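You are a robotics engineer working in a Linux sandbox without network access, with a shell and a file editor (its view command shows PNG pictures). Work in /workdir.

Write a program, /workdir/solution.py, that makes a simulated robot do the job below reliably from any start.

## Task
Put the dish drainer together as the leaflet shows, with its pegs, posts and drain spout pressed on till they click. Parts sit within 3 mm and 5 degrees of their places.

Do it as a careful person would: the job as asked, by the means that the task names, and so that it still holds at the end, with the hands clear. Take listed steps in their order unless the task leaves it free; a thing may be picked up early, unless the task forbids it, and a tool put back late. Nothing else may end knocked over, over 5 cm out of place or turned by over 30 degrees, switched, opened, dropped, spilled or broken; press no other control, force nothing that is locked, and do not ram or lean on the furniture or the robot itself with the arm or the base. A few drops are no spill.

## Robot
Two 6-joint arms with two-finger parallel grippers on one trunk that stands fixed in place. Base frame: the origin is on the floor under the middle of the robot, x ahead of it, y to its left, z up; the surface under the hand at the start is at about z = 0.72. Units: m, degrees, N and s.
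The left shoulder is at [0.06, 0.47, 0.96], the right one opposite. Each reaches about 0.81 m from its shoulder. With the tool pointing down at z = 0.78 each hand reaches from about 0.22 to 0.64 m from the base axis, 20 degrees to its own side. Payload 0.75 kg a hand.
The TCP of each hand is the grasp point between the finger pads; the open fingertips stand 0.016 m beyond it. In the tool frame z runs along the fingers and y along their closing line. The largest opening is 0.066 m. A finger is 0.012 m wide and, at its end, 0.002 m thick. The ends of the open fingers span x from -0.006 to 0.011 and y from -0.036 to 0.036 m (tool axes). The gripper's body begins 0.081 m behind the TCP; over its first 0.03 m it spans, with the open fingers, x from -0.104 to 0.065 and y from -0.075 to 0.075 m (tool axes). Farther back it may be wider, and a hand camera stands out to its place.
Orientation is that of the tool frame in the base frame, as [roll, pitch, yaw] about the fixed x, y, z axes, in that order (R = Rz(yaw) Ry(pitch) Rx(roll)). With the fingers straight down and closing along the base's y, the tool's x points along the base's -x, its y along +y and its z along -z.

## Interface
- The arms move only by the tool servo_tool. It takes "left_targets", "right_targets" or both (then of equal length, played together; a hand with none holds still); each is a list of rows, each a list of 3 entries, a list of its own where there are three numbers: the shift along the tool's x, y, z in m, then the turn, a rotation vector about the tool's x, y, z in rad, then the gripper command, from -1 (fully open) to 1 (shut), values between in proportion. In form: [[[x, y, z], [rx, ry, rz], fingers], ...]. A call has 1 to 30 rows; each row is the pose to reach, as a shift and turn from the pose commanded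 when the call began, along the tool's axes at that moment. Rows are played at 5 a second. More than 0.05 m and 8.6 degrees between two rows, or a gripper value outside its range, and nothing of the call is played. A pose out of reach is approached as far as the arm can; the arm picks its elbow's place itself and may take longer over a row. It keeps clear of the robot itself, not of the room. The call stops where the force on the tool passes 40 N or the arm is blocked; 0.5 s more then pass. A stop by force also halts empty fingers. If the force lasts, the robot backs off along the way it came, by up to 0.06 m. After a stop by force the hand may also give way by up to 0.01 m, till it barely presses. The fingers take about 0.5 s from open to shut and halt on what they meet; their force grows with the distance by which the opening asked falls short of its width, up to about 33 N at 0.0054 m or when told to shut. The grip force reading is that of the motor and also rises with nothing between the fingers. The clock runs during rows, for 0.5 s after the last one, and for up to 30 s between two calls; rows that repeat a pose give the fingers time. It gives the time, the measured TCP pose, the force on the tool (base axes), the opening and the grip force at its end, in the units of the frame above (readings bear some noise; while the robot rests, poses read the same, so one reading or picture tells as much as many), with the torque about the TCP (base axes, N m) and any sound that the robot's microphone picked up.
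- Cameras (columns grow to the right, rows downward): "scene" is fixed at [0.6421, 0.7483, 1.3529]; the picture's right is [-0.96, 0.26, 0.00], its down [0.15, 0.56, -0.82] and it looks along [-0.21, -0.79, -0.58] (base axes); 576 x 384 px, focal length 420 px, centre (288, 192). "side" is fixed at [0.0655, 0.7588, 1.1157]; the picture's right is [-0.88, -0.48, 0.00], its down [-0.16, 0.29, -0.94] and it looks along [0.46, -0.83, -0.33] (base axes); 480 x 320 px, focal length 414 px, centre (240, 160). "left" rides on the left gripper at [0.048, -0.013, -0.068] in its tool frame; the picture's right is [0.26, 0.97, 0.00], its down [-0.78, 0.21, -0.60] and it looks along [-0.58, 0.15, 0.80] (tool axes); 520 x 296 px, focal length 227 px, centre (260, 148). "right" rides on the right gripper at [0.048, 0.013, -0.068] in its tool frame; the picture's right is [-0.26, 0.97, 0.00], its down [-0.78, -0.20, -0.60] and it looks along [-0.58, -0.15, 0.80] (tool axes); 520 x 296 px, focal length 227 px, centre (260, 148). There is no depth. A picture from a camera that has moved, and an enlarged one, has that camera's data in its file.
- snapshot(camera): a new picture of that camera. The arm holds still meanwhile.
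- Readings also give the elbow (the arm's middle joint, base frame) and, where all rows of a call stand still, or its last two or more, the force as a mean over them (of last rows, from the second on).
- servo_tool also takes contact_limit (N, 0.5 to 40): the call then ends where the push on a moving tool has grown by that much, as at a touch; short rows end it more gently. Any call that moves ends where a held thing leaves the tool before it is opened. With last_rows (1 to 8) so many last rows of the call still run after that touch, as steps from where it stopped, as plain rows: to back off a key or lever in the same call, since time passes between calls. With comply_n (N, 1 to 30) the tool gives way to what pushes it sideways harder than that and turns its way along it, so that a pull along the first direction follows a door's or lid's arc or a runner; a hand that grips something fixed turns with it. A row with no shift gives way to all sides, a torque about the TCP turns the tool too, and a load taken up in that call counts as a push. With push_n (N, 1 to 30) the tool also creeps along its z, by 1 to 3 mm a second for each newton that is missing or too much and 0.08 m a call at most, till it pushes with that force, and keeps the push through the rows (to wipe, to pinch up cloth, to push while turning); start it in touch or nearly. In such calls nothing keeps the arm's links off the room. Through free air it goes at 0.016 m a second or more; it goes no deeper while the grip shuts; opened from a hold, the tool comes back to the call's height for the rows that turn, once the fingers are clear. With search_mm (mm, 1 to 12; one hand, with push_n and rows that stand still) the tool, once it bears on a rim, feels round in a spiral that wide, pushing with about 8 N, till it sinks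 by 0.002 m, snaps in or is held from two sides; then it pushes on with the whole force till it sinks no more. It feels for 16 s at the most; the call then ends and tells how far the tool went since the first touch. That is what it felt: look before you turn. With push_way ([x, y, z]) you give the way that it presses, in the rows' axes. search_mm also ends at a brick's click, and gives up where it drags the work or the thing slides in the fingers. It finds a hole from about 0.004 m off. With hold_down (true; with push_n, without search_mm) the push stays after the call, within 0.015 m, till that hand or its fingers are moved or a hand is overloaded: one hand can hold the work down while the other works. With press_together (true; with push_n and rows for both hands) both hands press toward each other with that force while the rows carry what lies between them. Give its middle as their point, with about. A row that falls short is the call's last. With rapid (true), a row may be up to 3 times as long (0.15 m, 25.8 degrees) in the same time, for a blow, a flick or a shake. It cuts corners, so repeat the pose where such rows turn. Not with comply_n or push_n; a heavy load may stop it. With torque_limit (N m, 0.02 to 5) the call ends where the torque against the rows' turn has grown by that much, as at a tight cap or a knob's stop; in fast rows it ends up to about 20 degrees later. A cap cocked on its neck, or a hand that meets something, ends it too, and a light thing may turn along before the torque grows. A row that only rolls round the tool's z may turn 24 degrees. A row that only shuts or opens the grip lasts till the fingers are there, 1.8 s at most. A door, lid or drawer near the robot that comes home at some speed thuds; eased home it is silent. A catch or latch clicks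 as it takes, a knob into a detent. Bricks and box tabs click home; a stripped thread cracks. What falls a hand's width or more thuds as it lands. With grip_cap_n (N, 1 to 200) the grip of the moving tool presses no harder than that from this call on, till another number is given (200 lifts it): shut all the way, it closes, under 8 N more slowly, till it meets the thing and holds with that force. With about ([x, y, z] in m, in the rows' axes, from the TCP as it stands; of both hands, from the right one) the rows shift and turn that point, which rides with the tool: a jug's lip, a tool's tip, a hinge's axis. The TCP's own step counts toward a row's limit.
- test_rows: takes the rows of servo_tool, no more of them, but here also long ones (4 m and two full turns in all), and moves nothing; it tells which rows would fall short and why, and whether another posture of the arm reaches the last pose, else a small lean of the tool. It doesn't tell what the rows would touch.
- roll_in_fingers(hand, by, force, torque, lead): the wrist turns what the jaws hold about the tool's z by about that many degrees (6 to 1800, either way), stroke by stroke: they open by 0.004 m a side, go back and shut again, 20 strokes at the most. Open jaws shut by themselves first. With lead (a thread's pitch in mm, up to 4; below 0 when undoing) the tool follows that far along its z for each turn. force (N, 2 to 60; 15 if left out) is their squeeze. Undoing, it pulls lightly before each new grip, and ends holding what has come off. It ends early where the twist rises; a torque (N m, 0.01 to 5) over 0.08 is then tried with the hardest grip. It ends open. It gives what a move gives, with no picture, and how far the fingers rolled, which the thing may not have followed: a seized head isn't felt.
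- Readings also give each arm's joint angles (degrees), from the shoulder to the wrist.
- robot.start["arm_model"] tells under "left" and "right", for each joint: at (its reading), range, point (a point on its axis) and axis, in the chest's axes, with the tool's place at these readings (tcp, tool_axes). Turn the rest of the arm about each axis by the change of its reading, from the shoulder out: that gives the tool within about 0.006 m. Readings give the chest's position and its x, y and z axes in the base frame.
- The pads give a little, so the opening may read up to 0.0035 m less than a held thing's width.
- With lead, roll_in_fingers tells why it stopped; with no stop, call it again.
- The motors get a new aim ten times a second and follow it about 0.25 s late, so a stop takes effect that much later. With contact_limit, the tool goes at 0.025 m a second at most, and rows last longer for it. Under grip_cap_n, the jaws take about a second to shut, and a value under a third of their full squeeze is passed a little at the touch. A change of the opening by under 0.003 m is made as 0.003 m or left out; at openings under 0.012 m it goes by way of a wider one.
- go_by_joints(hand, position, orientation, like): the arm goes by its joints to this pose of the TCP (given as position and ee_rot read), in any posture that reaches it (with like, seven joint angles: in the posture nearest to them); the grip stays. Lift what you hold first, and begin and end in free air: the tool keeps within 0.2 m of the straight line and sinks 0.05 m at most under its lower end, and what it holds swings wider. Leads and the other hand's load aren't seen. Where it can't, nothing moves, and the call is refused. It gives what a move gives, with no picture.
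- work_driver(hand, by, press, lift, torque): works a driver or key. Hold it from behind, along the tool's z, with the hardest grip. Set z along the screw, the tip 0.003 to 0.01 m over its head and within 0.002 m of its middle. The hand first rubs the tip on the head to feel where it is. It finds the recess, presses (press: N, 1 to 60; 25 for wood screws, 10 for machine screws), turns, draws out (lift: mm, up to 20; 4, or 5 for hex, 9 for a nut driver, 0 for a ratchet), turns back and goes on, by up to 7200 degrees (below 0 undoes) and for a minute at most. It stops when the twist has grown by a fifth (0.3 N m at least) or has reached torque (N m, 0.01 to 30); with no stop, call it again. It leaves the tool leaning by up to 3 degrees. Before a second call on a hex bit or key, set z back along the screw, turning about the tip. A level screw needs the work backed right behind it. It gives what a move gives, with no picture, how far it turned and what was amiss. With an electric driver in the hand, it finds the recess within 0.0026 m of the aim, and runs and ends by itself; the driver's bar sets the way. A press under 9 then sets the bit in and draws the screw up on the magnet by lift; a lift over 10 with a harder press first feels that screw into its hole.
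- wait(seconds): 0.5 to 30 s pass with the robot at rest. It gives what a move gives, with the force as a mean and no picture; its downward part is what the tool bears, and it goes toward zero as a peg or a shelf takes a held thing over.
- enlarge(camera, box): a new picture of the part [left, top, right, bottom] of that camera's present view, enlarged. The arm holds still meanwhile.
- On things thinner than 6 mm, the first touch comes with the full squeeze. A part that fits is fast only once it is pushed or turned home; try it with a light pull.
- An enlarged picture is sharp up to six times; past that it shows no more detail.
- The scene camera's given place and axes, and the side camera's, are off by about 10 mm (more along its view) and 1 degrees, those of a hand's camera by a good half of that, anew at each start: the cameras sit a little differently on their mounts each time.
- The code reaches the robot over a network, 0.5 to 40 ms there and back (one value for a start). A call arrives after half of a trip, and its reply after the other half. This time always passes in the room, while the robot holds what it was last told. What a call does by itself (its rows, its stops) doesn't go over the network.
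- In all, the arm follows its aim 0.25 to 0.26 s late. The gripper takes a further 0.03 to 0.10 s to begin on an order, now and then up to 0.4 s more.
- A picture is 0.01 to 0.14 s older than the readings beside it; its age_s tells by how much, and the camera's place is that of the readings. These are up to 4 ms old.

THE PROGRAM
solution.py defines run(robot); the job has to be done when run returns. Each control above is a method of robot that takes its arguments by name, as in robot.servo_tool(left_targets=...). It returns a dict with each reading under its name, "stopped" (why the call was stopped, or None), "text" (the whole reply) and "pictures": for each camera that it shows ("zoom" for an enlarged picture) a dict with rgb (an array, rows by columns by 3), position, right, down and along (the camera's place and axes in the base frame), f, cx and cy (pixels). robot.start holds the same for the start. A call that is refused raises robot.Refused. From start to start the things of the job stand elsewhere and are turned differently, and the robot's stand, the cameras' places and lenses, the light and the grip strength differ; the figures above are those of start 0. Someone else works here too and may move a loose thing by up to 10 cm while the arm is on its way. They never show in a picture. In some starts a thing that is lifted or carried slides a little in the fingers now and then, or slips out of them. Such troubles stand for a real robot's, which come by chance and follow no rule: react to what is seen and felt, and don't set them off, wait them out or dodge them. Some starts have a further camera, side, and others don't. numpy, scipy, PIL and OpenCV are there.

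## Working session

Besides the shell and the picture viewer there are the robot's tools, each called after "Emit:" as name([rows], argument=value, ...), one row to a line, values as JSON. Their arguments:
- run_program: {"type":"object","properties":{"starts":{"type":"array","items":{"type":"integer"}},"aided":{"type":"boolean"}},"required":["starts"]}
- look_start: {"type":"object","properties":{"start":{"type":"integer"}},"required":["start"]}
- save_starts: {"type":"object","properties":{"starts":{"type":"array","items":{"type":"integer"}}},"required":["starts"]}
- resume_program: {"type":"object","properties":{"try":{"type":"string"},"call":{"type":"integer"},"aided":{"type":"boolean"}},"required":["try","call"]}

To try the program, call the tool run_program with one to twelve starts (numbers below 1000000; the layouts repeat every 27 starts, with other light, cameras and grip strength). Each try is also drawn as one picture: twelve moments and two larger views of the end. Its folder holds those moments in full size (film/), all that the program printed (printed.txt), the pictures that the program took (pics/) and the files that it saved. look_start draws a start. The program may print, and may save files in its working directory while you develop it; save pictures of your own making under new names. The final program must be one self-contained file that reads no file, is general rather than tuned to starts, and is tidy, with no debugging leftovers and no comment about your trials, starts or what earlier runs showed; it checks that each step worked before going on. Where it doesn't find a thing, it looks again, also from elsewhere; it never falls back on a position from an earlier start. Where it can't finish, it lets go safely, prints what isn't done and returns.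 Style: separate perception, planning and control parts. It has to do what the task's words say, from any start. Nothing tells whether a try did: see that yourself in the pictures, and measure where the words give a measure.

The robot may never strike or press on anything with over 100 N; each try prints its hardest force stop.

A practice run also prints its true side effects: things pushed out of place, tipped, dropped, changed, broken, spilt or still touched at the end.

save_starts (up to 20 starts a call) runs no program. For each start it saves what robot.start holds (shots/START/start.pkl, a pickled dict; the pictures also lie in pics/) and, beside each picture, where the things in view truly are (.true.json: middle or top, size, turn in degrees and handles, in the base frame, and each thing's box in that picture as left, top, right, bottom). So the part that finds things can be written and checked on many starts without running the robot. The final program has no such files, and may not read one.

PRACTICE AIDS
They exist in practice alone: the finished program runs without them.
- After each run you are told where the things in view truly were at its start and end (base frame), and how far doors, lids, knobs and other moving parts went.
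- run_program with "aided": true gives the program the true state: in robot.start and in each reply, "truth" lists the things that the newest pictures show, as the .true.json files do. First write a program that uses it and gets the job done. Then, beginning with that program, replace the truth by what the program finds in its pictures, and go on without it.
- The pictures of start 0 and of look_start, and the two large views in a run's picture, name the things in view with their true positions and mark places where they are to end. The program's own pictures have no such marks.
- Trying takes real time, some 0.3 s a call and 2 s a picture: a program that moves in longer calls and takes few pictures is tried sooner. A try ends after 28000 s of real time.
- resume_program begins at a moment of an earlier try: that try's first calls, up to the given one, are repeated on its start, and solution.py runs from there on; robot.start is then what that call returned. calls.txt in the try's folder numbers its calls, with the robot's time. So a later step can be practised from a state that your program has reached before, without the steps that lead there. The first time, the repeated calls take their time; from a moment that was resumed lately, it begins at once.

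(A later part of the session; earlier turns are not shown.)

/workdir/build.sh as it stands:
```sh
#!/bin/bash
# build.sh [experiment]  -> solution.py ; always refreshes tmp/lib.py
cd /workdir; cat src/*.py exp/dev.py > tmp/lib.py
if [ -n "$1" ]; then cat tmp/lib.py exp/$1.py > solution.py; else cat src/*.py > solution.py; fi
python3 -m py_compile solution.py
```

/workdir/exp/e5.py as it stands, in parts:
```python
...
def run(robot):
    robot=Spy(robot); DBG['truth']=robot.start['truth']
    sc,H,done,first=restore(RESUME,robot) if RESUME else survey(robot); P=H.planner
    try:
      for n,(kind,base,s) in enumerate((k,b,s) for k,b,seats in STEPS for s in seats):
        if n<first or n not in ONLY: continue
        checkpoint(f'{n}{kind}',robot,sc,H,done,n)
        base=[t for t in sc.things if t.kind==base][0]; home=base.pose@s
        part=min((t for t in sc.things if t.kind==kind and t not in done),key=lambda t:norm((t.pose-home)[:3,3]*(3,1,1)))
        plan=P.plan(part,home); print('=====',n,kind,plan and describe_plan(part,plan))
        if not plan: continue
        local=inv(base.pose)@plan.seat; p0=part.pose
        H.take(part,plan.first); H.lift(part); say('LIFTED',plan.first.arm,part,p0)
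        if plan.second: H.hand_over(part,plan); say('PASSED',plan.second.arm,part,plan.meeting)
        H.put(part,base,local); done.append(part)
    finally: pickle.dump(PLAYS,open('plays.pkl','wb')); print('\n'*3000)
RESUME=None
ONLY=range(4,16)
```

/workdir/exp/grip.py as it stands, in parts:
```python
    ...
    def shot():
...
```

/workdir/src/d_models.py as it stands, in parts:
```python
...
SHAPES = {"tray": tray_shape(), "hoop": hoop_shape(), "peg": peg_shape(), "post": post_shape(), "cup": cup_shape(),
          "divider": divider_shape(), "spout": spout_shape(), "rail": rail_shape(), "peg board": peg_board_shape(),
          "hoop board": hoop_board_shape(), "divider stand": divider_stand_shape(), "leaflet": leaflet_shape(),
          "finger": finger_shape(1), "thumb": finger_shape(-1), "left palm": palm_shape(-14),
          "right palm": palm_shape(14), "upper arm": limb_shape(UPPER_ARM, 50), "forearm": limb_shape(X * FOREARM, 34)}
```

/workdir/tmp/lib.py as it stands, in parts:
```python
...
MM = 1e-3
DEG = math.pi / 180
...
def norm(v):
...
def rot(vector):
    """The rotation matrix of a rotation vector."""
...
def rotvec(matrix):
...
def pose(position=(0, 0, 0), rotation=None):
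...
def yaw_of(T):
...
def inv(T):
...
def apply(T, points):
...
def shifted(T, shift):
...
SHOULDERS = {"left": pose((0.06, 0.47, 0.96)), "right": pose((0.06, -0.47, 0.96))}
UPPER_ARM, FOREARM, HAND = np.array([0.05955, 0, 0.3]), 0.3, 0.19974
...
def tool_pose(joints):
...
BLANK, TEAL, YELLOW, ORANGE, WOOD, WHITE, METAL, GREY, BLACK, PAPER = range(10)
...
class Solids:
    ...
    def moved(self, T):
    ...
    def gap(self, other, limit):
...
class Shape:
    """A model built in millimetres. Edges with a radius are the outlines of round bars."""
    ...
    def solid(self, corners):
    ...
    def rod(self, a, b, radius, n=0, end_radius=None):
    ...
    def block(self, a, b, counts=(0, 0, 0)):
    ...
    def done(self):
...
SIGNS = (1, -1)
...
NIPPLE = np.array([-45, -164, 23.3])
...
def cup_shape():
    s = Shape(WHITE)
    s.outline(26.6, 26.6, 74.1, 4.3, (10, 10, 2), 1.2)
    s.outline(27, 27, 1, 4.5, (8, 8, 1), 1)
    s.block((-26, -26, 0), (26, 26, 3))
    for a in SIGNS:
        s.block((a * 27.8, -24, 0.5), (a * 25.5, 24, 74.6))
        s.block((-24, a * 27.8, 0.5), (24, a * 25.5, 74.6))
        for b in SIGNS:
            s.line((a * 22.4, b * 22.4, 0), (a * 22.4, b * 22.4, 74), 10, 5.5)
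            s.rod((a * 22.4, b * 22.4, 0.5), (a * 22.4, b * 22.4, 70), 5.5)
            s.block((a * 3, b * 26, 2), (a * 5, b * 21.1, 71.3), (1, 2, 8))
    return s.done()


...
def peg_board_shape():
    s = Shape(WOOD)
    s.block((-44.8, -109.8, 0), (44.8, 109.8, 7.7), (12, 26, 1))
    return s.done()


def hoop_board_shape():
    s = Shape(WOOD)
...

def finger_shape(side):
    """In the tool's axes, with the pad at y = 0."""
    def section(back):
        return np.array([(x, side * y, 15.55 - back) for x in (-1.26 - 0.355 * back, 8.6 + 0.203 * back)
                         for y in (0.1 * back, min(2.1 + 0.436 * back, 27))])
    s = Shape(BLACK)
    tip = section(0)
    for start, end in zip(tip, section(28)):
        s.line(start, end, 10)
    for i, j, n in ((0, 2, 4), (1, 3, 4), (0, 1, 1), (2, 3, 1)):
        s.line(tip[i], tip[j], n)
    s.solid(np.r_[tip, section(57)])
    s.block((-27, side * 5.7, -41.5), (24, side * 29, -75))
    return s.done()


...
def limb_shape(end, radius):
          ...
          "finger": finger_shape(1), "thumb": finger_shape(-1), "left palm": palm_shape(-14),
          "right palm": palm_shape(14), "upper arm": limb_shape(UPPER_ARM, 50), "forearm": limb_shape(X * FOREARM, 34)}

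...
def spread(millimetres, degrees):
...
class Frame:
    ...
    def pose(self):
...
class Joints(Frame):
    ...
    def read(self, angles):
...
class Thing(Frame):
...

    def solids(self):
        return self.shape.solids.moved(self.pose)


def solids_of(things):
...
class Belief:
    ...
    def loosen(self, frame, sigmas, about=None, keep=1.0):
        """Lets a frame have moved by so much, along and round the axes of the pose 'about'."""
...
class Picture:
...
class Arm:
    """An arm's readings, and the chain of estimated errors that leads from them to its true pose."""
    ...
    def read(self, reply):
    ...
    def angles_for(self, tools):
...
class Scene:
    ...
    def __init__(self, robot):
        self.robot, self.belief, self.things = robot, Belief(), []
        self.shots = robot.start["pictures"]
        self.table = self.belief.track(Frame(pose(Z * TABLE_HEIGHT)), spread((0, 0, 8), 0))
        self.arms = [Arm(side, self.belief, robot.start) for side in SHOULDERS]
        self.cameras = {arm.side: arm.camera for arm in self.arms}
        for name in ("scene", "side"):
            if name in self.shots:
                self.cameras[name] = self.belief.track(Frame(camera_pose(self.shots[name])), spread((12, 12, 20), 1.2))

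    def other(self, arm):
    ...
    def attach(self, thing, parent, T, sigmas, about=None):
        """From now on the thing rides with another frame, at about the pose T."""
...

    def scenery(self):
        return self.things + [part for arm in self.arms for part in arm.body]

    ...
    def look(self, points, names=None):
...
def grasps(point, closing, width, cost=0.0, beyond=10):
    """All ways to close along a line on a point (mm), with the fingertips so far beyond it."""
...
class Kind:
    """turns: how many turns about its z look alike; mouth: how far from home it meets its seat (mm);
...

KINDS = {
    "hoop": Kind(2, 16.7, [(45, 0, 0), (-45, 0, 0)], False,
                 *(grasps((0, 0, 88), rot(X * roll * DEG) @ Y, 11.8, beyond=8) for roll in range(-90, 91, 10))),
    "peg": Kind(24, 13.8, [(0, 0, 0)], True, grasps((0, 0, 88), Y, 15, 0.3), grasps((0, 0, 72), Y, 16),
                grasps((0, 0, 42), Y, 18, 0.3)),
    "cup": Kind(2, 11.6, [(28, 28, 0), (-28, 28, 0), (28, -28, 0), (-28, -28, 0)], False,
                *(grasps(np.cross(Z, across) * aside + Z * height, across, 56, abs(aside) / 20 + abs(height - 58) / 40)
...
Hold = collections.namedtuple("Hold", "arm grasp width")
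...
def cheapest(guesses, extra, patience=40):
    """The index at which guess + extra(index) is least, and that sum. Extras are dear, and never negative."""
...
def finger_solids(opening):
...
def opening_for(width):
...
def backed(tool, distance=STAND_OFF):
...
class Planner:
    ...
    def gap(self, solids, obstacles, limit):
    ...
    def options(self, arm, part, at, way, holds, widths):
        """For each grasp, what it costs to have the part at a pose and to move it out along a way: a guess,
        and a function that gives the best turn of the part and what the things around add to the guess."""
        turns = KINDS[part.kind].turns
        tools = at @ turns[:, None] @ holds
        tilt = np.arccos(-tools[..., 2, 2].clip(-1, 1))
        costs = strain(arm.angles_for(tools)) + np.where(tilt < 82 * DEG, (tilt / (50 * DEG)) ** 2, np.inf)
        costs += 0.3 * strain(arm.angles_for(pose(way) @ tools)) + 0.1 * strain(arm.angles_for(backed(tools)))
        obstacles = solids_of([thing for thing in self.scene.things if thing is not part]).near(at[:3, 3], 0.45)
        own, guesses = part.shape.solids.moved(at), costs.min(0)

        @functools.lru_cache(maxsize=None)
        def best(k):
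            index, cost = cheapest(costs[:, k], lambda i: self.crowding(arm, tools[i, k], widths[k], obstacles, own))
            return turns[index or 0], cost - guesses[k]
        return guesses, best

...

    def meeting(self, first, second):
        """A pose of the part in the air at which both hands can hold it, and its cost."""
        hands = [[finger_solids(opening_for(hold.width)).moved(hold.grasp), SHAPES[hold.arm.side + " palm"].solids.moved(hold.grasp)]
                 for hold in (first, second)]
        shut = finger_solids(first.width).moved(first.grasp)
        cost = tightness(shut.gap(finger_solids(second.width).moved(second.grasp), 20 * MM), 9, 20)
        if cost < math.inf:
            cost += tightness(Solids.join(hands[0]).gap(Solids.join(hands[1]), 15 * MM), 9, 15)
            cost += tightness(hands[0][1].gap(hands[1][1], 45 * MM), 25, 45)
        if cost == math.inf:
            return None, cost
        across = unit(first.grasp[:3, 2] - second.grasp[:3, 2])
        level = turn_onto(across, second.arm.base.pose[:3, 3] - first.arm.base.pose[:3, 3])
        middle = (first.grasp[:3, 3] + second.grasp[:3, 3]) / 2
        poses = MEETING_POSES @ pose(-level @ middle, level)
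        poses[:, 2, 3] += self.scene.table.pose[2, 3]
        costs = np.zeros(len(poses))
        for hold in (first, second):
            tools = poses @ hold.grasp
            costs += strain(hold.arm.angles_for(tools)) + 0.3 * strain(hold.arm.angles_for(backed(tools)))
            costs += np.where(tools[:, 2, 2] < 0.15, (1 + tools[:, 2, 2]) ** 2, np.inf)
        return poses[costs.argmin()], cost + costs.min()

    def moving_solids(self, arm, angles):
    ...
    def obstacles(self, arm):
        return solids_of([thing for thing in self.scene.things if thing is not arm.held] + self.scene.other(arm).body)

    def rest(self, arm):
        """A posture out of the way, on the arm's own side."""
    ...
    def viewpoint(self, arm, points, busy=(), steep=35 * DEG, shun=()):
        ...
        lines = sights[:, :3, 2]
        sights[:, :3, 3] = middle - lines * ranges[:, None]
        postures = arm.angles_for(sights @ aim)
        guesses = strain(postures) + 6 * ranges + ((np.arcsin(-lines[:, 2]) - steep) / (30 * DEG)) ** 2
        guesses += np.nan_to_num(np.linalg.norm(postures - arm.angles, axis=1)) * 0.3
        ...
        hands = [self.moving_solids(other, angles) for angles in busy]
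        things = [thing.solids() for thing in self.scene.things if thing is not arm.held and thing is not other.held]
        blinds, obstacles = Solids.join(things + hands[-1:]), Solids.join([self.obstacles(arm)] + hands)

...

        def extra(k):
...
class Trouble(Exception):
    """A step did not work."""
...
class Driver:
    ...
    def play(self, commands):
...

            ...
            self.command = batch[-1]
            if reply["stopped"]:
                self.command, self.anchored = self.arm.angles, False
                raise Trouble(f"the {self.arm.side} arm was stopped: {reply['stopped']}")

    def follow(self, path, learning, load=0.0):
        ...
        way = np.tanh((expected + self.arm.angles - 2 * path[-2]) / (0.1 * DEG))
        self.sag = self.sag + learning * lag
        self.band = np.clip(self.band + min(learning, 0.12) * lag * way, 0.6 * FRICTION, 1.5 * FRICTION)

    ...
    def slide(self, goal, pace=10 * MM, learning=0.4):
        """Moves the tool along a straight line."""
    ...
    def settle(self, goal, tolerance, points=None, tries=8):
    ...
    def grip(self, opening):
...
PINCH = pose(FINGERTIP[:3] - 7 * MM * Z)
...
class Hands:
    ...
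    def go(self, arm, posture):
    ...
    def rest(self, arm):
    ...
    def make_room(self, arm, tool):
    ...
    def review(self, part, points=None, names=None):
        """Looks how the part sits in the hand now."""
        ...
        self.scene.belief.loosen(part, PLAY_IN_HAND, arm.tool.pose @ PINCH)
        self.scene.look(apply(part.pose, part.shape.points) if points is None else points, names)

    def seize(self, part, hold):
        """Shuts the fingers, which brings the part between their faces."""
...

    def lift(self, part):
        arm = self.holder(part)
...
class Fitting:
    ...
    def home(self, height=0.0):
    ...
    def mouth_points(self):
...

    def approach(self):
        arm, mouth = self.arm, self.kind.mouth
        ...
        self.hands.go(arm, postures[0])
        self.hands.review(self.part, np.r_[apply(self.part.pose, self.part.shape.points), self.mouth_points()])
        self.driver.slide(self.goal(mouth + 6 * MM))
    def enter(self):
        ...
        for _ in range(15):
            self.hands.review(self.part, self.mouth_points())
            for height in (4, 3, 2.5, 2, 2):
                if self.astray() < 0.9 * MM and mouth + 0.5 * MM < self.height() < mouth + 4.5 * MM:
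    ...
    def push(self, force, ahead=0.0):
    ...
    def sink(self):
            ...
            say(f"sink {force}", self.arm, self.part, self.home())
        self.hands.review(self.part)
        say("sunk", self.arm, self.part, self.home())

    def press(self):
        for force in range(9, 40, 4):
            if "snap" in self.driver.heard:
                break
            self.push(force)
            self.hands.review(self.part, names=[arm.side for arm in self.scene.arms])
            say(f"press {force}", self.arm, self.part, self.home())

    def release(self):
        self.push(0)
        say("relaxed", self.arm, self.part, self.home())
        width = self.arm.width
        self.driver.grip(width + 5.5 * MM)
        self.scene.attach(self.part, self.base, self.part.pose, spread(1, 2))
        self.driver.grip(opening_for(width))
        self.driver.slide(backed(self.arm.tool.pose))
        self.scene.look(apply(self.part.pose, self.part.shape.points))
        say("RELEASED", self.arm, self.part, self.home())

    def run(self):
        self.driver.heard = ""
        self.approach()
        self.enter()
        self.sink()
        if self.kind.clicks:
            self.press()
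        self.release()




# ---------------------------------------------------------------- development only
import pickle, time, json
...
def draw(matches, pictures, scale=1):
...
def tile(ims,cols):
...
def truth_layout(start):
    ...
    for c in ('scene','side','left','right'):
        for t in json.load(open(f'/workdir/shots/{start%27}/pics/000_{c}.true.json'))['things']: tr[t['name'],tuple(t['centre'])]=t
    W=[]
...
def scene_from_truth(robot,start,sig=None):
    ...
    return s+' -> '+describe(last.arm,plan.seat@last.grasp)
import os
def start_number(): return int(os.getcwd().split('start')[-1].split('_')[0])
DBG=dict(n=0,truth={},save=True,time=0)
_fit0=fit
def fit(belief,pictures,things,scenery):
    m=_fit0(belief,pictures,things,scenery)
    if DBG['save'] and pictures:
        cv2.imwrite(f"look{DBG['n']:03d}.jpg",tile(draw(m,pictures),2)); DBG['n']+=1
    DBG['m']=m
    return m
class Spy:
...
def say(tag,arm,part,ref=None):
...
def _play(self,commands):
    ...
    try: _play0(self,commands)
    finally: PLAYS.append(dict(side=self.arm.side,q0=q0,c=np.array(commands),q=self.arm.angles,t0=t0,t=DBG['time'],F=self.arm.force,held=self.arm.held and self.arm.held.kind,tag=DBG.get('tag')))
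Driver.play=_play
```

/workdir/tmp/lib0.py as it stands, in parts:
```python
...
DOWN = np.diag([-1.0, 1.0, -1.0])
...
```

```bash
cd /workdir; cat > tmp/ed.py <<'EOF'
def sub(path,*pairs):
    path='/workdir/'+(path if '/' in path else 'src/'+path+'.py'); s=open(path).read()
    for a,b in zip(pairs[::2],pairs[1::2]):
        if isinstance(a,tuple):
            i=s.index(a[0]); j=s.index(a[1],i+1) if a[1] else len(s); s=s[:i]+b+s[j:]
        else:
            assert s.count(a)==1,(s.count(a),a); s=s.replace(a,b)
    open(path,'w').write(s)
EOF
cd tmp; python3 - <<'EOF'
from ed import sub
sub('d_models',"            s.rod((a * 22.4, b * 22.4, 0.5), (a * 22.4, b * 22.4, 70), 5.5)\n",
"""            s.solid([(a * x, b * y, z) for z in (0.5, 74.6)
                     for x, y in ((27.8, 23.5), (26.3, 26.3), (23.5, 27.8), (23.5, 25.5), (25.5, 23.5))])
""","    s.block((-44.8, -109.8, 0), (44.8, 109.8, 7.7), (12, 26, 1))\n","""    s.block((-44.8, -109.8, 0), (44.8, 109.8, 7.7), (12, 26, 1))
    for y in range(-78, 79, 26):
        x, radius = (26, 4) if y % 52 else (-26, 4.8)
        s.rod((x, y, 7.7), (x, y, 21), radius)
""",'def finger_shape(side):','''def platform_shape():
    """What the robot's arms stand on, with the berth that they give it."""
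    s = Shape(BLACK)
    for y in range(-600, 600, 150):
        s.block((-240, y, 760), (190, y + 150, 843), (0, 1, 0))
    for shoulder in SHOULDERS.values():
        s.rod(shoulder[:3, 3] / MM - 120 * Z, shoulder[:3, 3] / MM, 80)
    return s.done()


def finger_shape(side):''','"forearm": limb_shape(X * FOREARM, 34)}','"forearm": limb_shape(X * FOREARM, 34),\n          "platform": platform_shape()}')
sub('g_scene',"        self.arms = [Arm(side",'        self.platform = Thing("platform", pose())\n        self.arms = [Arm(side',
"    def scenery(self):\n        return self.things + [part","""    def obstacles(self, *spared):
        return [thing for thing in self.things if thing not in spared] + [self.platform]

    def scenery(self):
        return self.obstacles() + [part""")
sub('k_plan',"solids_of([thing for thing in self.scene.things if thing is not part])","solids_of(self.scene.obstacles(part))",
"solids_of([thing for thing in self.scene.things if thing is not arm.held] + ","solids_of(self.scene.obstacles(arm.held) + ",
"        things = [thing.solids() for thing in self.scene.things if thing is not arm.held and thing is not other.held]\n","        things = [solids_of(self.scene.obstacles(arm.held, other.held))]\n",
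"    def meeting(self, first, second):",'''    def hold(self, arm, thing):
        """The best way for an arm to hold a thing where it is."""
        kind = KINDS[thing.kind]
        guesses, best = self.options(arm, thing, thing.pose, np.zeros(3), kind.grasps, kind.widths)
        index, _ = cheapest(guesses + kind.costs, lambda k: best(k)[1])
        return index and Hold(arm, best(*index)[0] @ kind.grasps[index], kind.widths[index])

    def meeting(self, first, second):''')
sub('j_parts','KINDS = {\n','''KINDS = {
    "tray": Kind(1, 0, [], False, *(grasps((NIPPLE[0] + aside, 158.4, 29), sign * Y, 2.6, abs(aside) / 10, 5)
                                    for aside in (-15, 0, 15) for sign in SIGNS)),
''','Kind(2, 11.6,','Kind(2, 12.3,')
sub('m_control','''            if reply["stopped"]:
                self.command, self.anchored = self.arm.angles, False
                raise Trouble(f"the {self.arm.side} arm was stopped: {reply['stopped']}")''','''            if reply["stopped"] or "out of reach" in reply["text"]:
                self.command, self.anchored = self.arm.angles, False
                raise Trouble(reply["stopped"] or f"the {self.arm.side} arm fell short")''',
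"        self.sag = self.sag + learning * lag\n","        self.sag = np.clip(self.sag + learning * lag, -4 * DEG, 4 * DEG)\n")
sub('n_skill',("    def seize(self","    def lift(self"),'''    def grasp(self, thing, hold):
        arm, driver = hold.arm, self.drivers[hold.arm]
        self.make_room(arm, thing.pose @ hold.grasp)
        driver.opening = opening_for(hold.width)
        self.go(arm, arm.angles_for(backed(thing.pose @ hold.grasp)))
        self.scene.look(thing.points())
        driver.slide(backed(thing.pose @ hold.grasp, 20 * MM))
        driver.settle(backed(thing.pose @ hold.grasp, 20 * MM), 2 * MM, tries=3)
        self.scene.look(thing.points(), [arm.side])
        driver.slide(thing.pose @ hold.grasp, 7 * MM)
        driver.settle(thing.pose @ hold.grasp, 1.2 * MM, tries=5)
        driver.grip(0.0)
        if not -5 * MM < arm.width - hold.width < 4 * MM:
            raise Trouble(f"the fingers missed the {thing.kind}")

    def take(self, part, hold):
        """Grasps a part, which brings it midway between the fingers."""
        self.grasp(part, hold)
        pinch, aimed = hold.arm.tool.pose @ PINCH, part.pose @ hold.grasp @ PINCH
        closing = pinch[:3, 1]
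        centred = shifted(part.pose, closing * (closing @ (pinch - aimed)[:3, 3]))
        self.scene.attach(part, hold.arm.tool, centred, spread((1.5, 0.4, 1.5), (2, 3, 2)), pinch)

''',"self.scene.look(apply(part.pose, part.shape.points) if","self.scene.look(part.points() if",
"np.r_[apply(self.part.pose, self.part.shape.points), self","np.r_[self.part.points(), self","self.scene.look(apply(self.part.pose, self.part.shape.points))","self.scene.look(self.part.points())",
("    def press(self","    def release"),'''    def press(self):
        """Presses till the part clicks. The other hand holds the tray against a level push."""
        axis, helper = self.home()[:3, 2], self.hands.drivers[self.scene.other(self.arm)]
        level = axis[2] < 0.5
        if level:
            hold = self.hands.planner.hold(helper.arm, self.base)
            self.push(0)
            self.hands.grasp(self.base, hold)
        stay = helper.arm.tool.pose

        def bear(force):
            if level:
                helper.bear(stay, max(force - 4, 0) * axis - min(force, 6) * Z, stay[:3, 3])
            self.push(force)

        force = 5
        while "snap" not in self.driver.heard and force < 45 and norm(self.arm.force) < 34:
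            force += 4
            bear(force)
            if level:
                self.scene.belief.loosen(self.base, spread((3, 3, 0), (0, 0, 1)))
            self.review(names=[arm.side for arm in self.scene.arms])
            say(f"press {force} {self.base.pose[:2,3]/MM} {yaw_of(self.base.pose)/DEG:.1f} {helper.arm.force}", self.arm, self.part, self.home())
        if level:
            for force in np.linspace(force, 0, 5)[1:]:
                bear(force)
            helper.grip(opening_for(hold.width))
            helper.slide(backed(helper.arm.tool.pose))
            self.scene.belief.loosen(self.base, spread((3, 3, 0), (0, 0, 1)))
            self.review(self.base.points())

''',"    def approach(self):",'''    def review(self, points=None, names=None):
        self.scene.belief.loosen(self.base, spread((0.2, 0.2, 0), (0, 0, 0.05)))
        self.hands.review(self.part, points, names)

    def approach(self):''',"            self.hands.review(self.part, self.mouth_points())\n            say","            self.review(self.mouth_points())\n            say",
"        self.hands.review(self.part)\n","        self.review()\n")
sub('e_belief',"    def solids(self):","    def points(self):\n        return apply(self.pose, self.shape.points)\n\n    def solids(self):")
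sub('exp/dev.py',"import os\n","""import os,builtins
def print(*a,**k):
    if '/runs/' in os.getcwd():
        with open('log.txt','a') as f: builtins.print(*a,file=f)
    else: builtins.print(*a)
""","""tile(draw(m,pictures),2)); DBG['n']+=1""","""tile(draw(m,pictures),2))
        pickle.dump(([dict(rgb=cv2.imencode('.jpg',p.raw,[1,96])[1],f=p.f,cx=p.centre[0]+.5,cy=p.centre[1]+.5,pose=p.camera.pose) for p in pictures],[(t.kind,t.pose) for t in scenery]),open(f"look{DBG['n']:03d}.pkl",'wb')); DBG['n']+=1""",
"_fit0=fit\n","_fit0=fit\n_pic0=Picture.__init__\ndef _pic(self,shot,camera): _pic0(self,shot,camera); self.raw=shot['rgb']\nPicture.__init__=_pic\n")
sub('exp/e5.py',"; print('\\n'*3000)","","ONLY=range(4,16)","ONLY=range(9,16)","    finally:","    except Exception:\n        import traceback; print(traceback.format_exc())\n    finally:")
EOF
cd ..; ./build.sh e5; cd tmp; python3 - <<'EOF'
from lib import *
import types
sc=scene_from_truth(types.SimpleNamespace(start=pickle.load(open(f'../shots/9/start.pkl','rb'))),9); P=Planner(sc)
for q in ([-70.11,13.46,138.95,95.95,36.74,-2.13],[-69.14,14.36,138.79,101.51,35.67,-8.02],[-66.65,12.23,141.33,82.26,36.29,-3.64]):
    print(P.moving_solids(sc.arms[0],np.array(q)*DEG).gap(sc.platform.solids(),0.1)/MM)
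for st in range(27):
    W=truth_layout(st); T=max((T for k,T in W if k=='rail'),key=lambda T:T[0,3]); S=[T for k,T in W if k=='spout'][0]
    d=lambda p:min(norm((p-s[:3,3])[:2]) for s in SHOULDERS.values())
    print(st,T[:2,3],'mid %.3f end %.3f spout %.3f'%(d(T[:3,3]),min(d(apply(T,(s*.145,0,0))) for s in SIGNS),d(apply(S,Z*.025))),end=' | ' if st%2==0 else '\n')
EOF
python3 t3.py "[3,8,22]"
```

```text
-34.42486806982614
-30.525565421703565
-28.51446861448853
0 [ 0.64 -0.08] mid 0.698 end 0.621 spout 0.465
1 [ 0.53 -0.07] mid 0.617 end 0.536 spout 0.619
2 [0.66 0.11] mid 0.696 end 0.635 spout 0.379
3 [ 0.6  -0.02] mid 0.701 end 0.613 spout 0.316
4 [ 0.6  -0.12] mid 0.641 end 0.592 spout 0.362
5 [0.61 0.05] mid 0.695 end 0.603 spout 0.522
6 [0.54 0.07] mid 0.621 end 0.542 spout 0.348
7 [0.66 0.17] mid 0.668 end 0.590 spout 0.434
8 [ 0.53 -0.09] mid 0.606 end 0.523 spout 0.300
9 [0.58 0.06] mid 0.663 end 0.590 spout 0.665
10 [ 0.59 -0.23] mid 0.582 end 0.537 spout 0.357
11 [ 0.53 -0.2 ] mid 0.544 end 0.494 spout 0.364
12 [0.59 0.04] mid 0.682 end 0.618 spout 0.404
13 [ 0.59 -0.07] mid 0.660 end 0.584 spout 0.652
14 [ 0.69 -0.23] mid 0.671 end 0.639 spout 0.505
15 [ 0.6  -0.01] mid 0.706 end 0.622 spout 0.426
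16 [ 0.64 -0.25] mid 0.623 end 0.586 spout 0.444
17 [ 0.65 -0.13] mid 0.675 end 0.616 spout 0.322
18 [0.64 0.08] mid 0.700 end 0.629 spout 0.642
19 [ 0.58 -0.12] mid 0.630 end 0.557 spout 0.355
20 [ 0.58 -0.07] mid 0.656 end 0.574 spout 0.657
21 [0.63 0.09] mid 0.688 end 0.617 spout 0.494
22 [0.6  0.06] mid 0.682 end 0.586 spout 0.596
23 [0.69 0.15] mid 0.705 end 0.636 spout 0.424
24 [ 0.59 -0.02] mid 0.696 end 0.618 spout 0.536
25 [0.54 0.  ] mid 0.668 end 0.574 spout 0.317
26 [ 0.64 -0.14] mid 0.671 end 0.617 spout 0.493
3 [0.44 0.  ] hoop 0 0 0 0 peg 0 0 0 cup 14H divider 7H spout 1 post 13H 1 0 0 rail inf 1 3s
8 [ 0.39 -0.05] hoop 0 0 0 0 peg 0 0 0 cup 12H divider 8H spout 1 post 3 0 0 0 rail 16 inf 13s
22 [0.44 0.  ] hoop 0 0 0 0 peg 0 0 0 cup 18H divider 7H spout 3 post 13H 1 0 0 rail 13 1 3s
```

```bash
cd /workdir; sed -i 's/s.block((-240, y, 760), (190, y + 150, 843), (0, 1, 0))/s.block((-240, y, 773), (180, y + 150, 833), (0, 1, 0))/; s/"""What the robot.s arms stand on, with the berth that they give it."""/"""What the arms stand on."""/' src/d_models.py
cat > exp/e6.py <<'EOF'
def run(robot):
    robot=Spy(robot); DBG['save']=False
    sc=scene_from_truth(robot,start_number()); P=Planner(sc); H=Hands(sc,P); L,R=sc.arms
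    rng=np.random.default_rng(0); DOWN=np.diag([-1.,1,-1]); H.rest(L); D=H.drivers[R]; C=SHOULDERS['right']@tool_pose(D.command)
    for yaw,tilt,roll in [(y,t,r) for y in (90,-90) for t in (-30,0,30) for r in (0,-15)]+[(y,t,0) for y in (0,180,45,135) for t in (-20,0,20)]:
      for z in (0.737,):
        Ts=[pose((0.33-0.005*k,-0.12,z),rot(Y*-roll*DEG)@rot(Z*yaw*DEG)@rot(-Y*tilt*DEG)@DOWN) for k in range(30)]
        t=robot.test_rows(right_targets=[[s[:3,3].tolist(),rotvec(s).tolist(),0] for s in inv(C)@np.array(Ts)])['text']
        m=re.search(r"row (\d+)",t)
        if m:
            T=Ts[int(m[1])-1]; pl=sc.platform.solids()
            print(yaw,tilt,roll,'x %.3f'%T[0,3],np.round([s.moved(T).gap(pl,0.05)/MM for s in SHAPES['right palm']._solids+[finger_solids(0.033)]]),t[:150] if yaw==90 and tilt==-30 else 'body' in t[:200])
        else: print(yaw,tilt,roll,t[:80])
EOF
./build.sh e6
```

```text
(no output)
```

Emit:
run_program(starts=[8], aided=true)

```text
start 8: the program ran to its end; ended at 12 s after 28 calls; force stops 0; side effects: none; picture: runs/018_start8/film.png
truly, at the start (base frame, m): plate hoop middle [0.44, 0.28, 0.775], turned -90.0 degrees; plate hoop middle [0.44, 0.248, 0.775], turned -90.0 degrees; plate hoop middle [0.44, 0.216, 0.775], turned -90.0 degrees; plate hoop middle [0.44, 0.184, 0.775], turned -90.0 degrees; cutlery cup middle [0.324, 0.184, 0.757], turned -45.0 degrees; orange divider middle [0.3, 0.28, 0.774], turned -90.0 degrees; side rail middle [0.229, -0.109, 0.726], turned -91.0 degrees; side rail middle [0.531, -0.088, 0.726], turned -92.0 degrees; yellow tumbler peg middle [0.434, -0.318, 0.778], turned -90.0 degrees; yellow tumbler peg middle [0.434, -0.37, 0.778], turned -90.0 degrees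; yellow tumbler peg middle [0.434, -0.422, 0.778], turned -90.0 degrees; white corner post middle [0.486, -0.292, 0.772], turned -90.0 degrees; white corner post middle [0.486, -0.344, 0.772], turned -90.0 degrees; white corner post middle [0.486, -0.396, 0.772], turned -90.0 degrees; white corner post middle [0.486, -0.448, 0.772], turned -90.0 degrees; grey drain spout middle [0.347, -0.384, 0.73], turned -107.0 degrees
truly, at the end (base frame, m): plate hoop middle [0.44, 0.28, 0.775], turned -90.0 degrees; plate hoop middle [0.44, 0.248, 0.775], turned -90.0 degrees; plate hoop middle [0.44, 0.216, 0.775], turned -90.0 degrees; plate hoop middle [0.44, 0.184, 0.775], turned -90.0 degrees; cutlery cup middle [0.324, 0.184, 0.757], turned -45.0 degrees; orange divider middle [0.3, 0.28, 0.774], turned -90.0 degrees; side rail middle [0.229, -0.109, 0.726], turned -91.0 degrees; side rail middle [0.531, -0.088, 0.726], turned -92.0 degrees; yellow tumbler peg middle [0.434, -0.318, 0.778], turned -90.0 degrees; yellow tumbler peg middle [0.434, -0.37, 0.778], turned -90.0 degrees; yellow tumbler peg middle [0.434, -0.422, 0.778], turned -90.0 degrees; white corner post middle [0.486, -0.292, 0.772], turned -90.0 degrees; white corner post middle [0.486, -0.344, 0.772], turned -90.0 degrees; white corner post middle [0.486, -0.396, 0.772], turned -90.0 degrees; white corner post middle [0.486, -0.448, 0.772], turned -90.0 degrees; grey drain spout middle [0.347, -0.384, 0.73], turned -107.0 degrees
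```

```bash
cd /workdir; cat runs/018_start8/log.txt
```

```text
90 -30 0 x 0.250 [-6. 25. 45. 45. 37. 18.] right hand would fall short: row 17, 18, 19, 20, 21, 22, 23, 24, 25, 26, 27, 28, 29, 30 (row 17: the arm would meet the robot's body; short by 0.004 m
90 -30 -15 x 0.230 [-10.  22.  43.  33.  38.  12.] right hand would fall short: row 21, 22, 23, 24, 25, 26, 27, 28, 29, 30 (row 21: the arm would meet the robot's body; short by 0.007 m and 0.0 degrees
90 0 0 x 0.250 [-6. 25. 45. 45. 37. 19.] True
90 0 -15 x 0.225 [-8. 21. 32. 38. 35. 10.] True
90 30 0 x 0.250 [-6. 25. 45. 45. 37. 18.] True
90 30 -15 x 0.230 [-10.  22.  33.  47.  34.  12.] True
-90 -30 0 x 0.250 [-6. 25. 50. 45. 37. 18.] True
-90 -30 -15 x 0.230 [-10.  22.  50.  33.  34.  12.] True
-90 0 0 x 0.250 [-6. 25. 50. 45. 37. 19.] True
-90 0 -15 x 0.225 [-8. 21. 50. 41. 35. 10.] True
-90 30 0 x 0.250 [-6. 25. 50. 45. 37. 18.] True
-90 30 -15 x 0.230 [-10.  22.  50.  48.  38.  12.] True
0 -20 0 x 0.205 [ 24.  15. -10.  50.  21.  14.] True
0 0 0 x 0.235 [ 33.  15. -11.  50.  19.  29.] True
0 20 0 x 0.260 [ 21.   7. -13.  50.   6.  25.] True
180 -20 0 x 0.320 [50. 50. 50. -6. 50. 50.] True
180 0 0 x 0.275 [50. 50. 50. -1. 50. 50.] True
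180 20 0 every row is in reach
45 -20 0 x 0.220 [-11.   4.  -5.  50.  27.   2.] True
45 0 0 x 0.235 [-14.  -4.  -6.  50.  20.   5.] True
45 20 0 x 0.260 [-12.  -2.  -3.  49.  16.  14.] True
135 -20 0 x 0.290 [ 16.  23.  50. -11.  40.  33.] True
135 0 0 x 0.260 [ 9. 16. 50. -1. 44. 22.] True
135 20 0 x 0.220 [-11.   4.  50.  20.  27.  -0.] True
```

```bash
cd /workdir && ls && wc -l src/*.py exp/*.py && cat build.sh
```

```text
__pycache__
build.sh
exp
pics
runs
shots
solution.py
src
start0
tmp
   105 src/a_geom.py
    48 src/b_arm.py
   137 src/c_shape.py
   199 src/d_models.py
   103 src/e_belief.py
   150 src/f_vision.py
   130 src/g_scene.py
    59 src/j_parts.py
   262 src/k_plan.py
   120 src/m_control.py
   221 src/n_skill.py
    50 exp/collect.py
   109 exp/dev.py
    53 exp/e1.py
    57 exp/e2.py
    15 exp/e3.py
    19 exp/e4.py
    32 exp/e5.py
    13 exp/e6.py
   174 exp/eng0.py
    26 exp/fine.py
    39 exp/grip.py
    37 exp/kin0.py
   122 exp/models0.py
    38 exp/press.py
    38 exp/steps.py
  2356 total
#!/bin/bash
# build.sh [experiment]  -> solution.py ; always refreshes tmp/lib.py
cd /workdir; cat src/*.py exp/dev.py > tmp/lib.py
if [ -n "$1" ]; then cat tmp/lib.py exp/$1.py > solution.py; else cat src/*.py > solution.py; fi
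python3 -m py_compile solution.py
```

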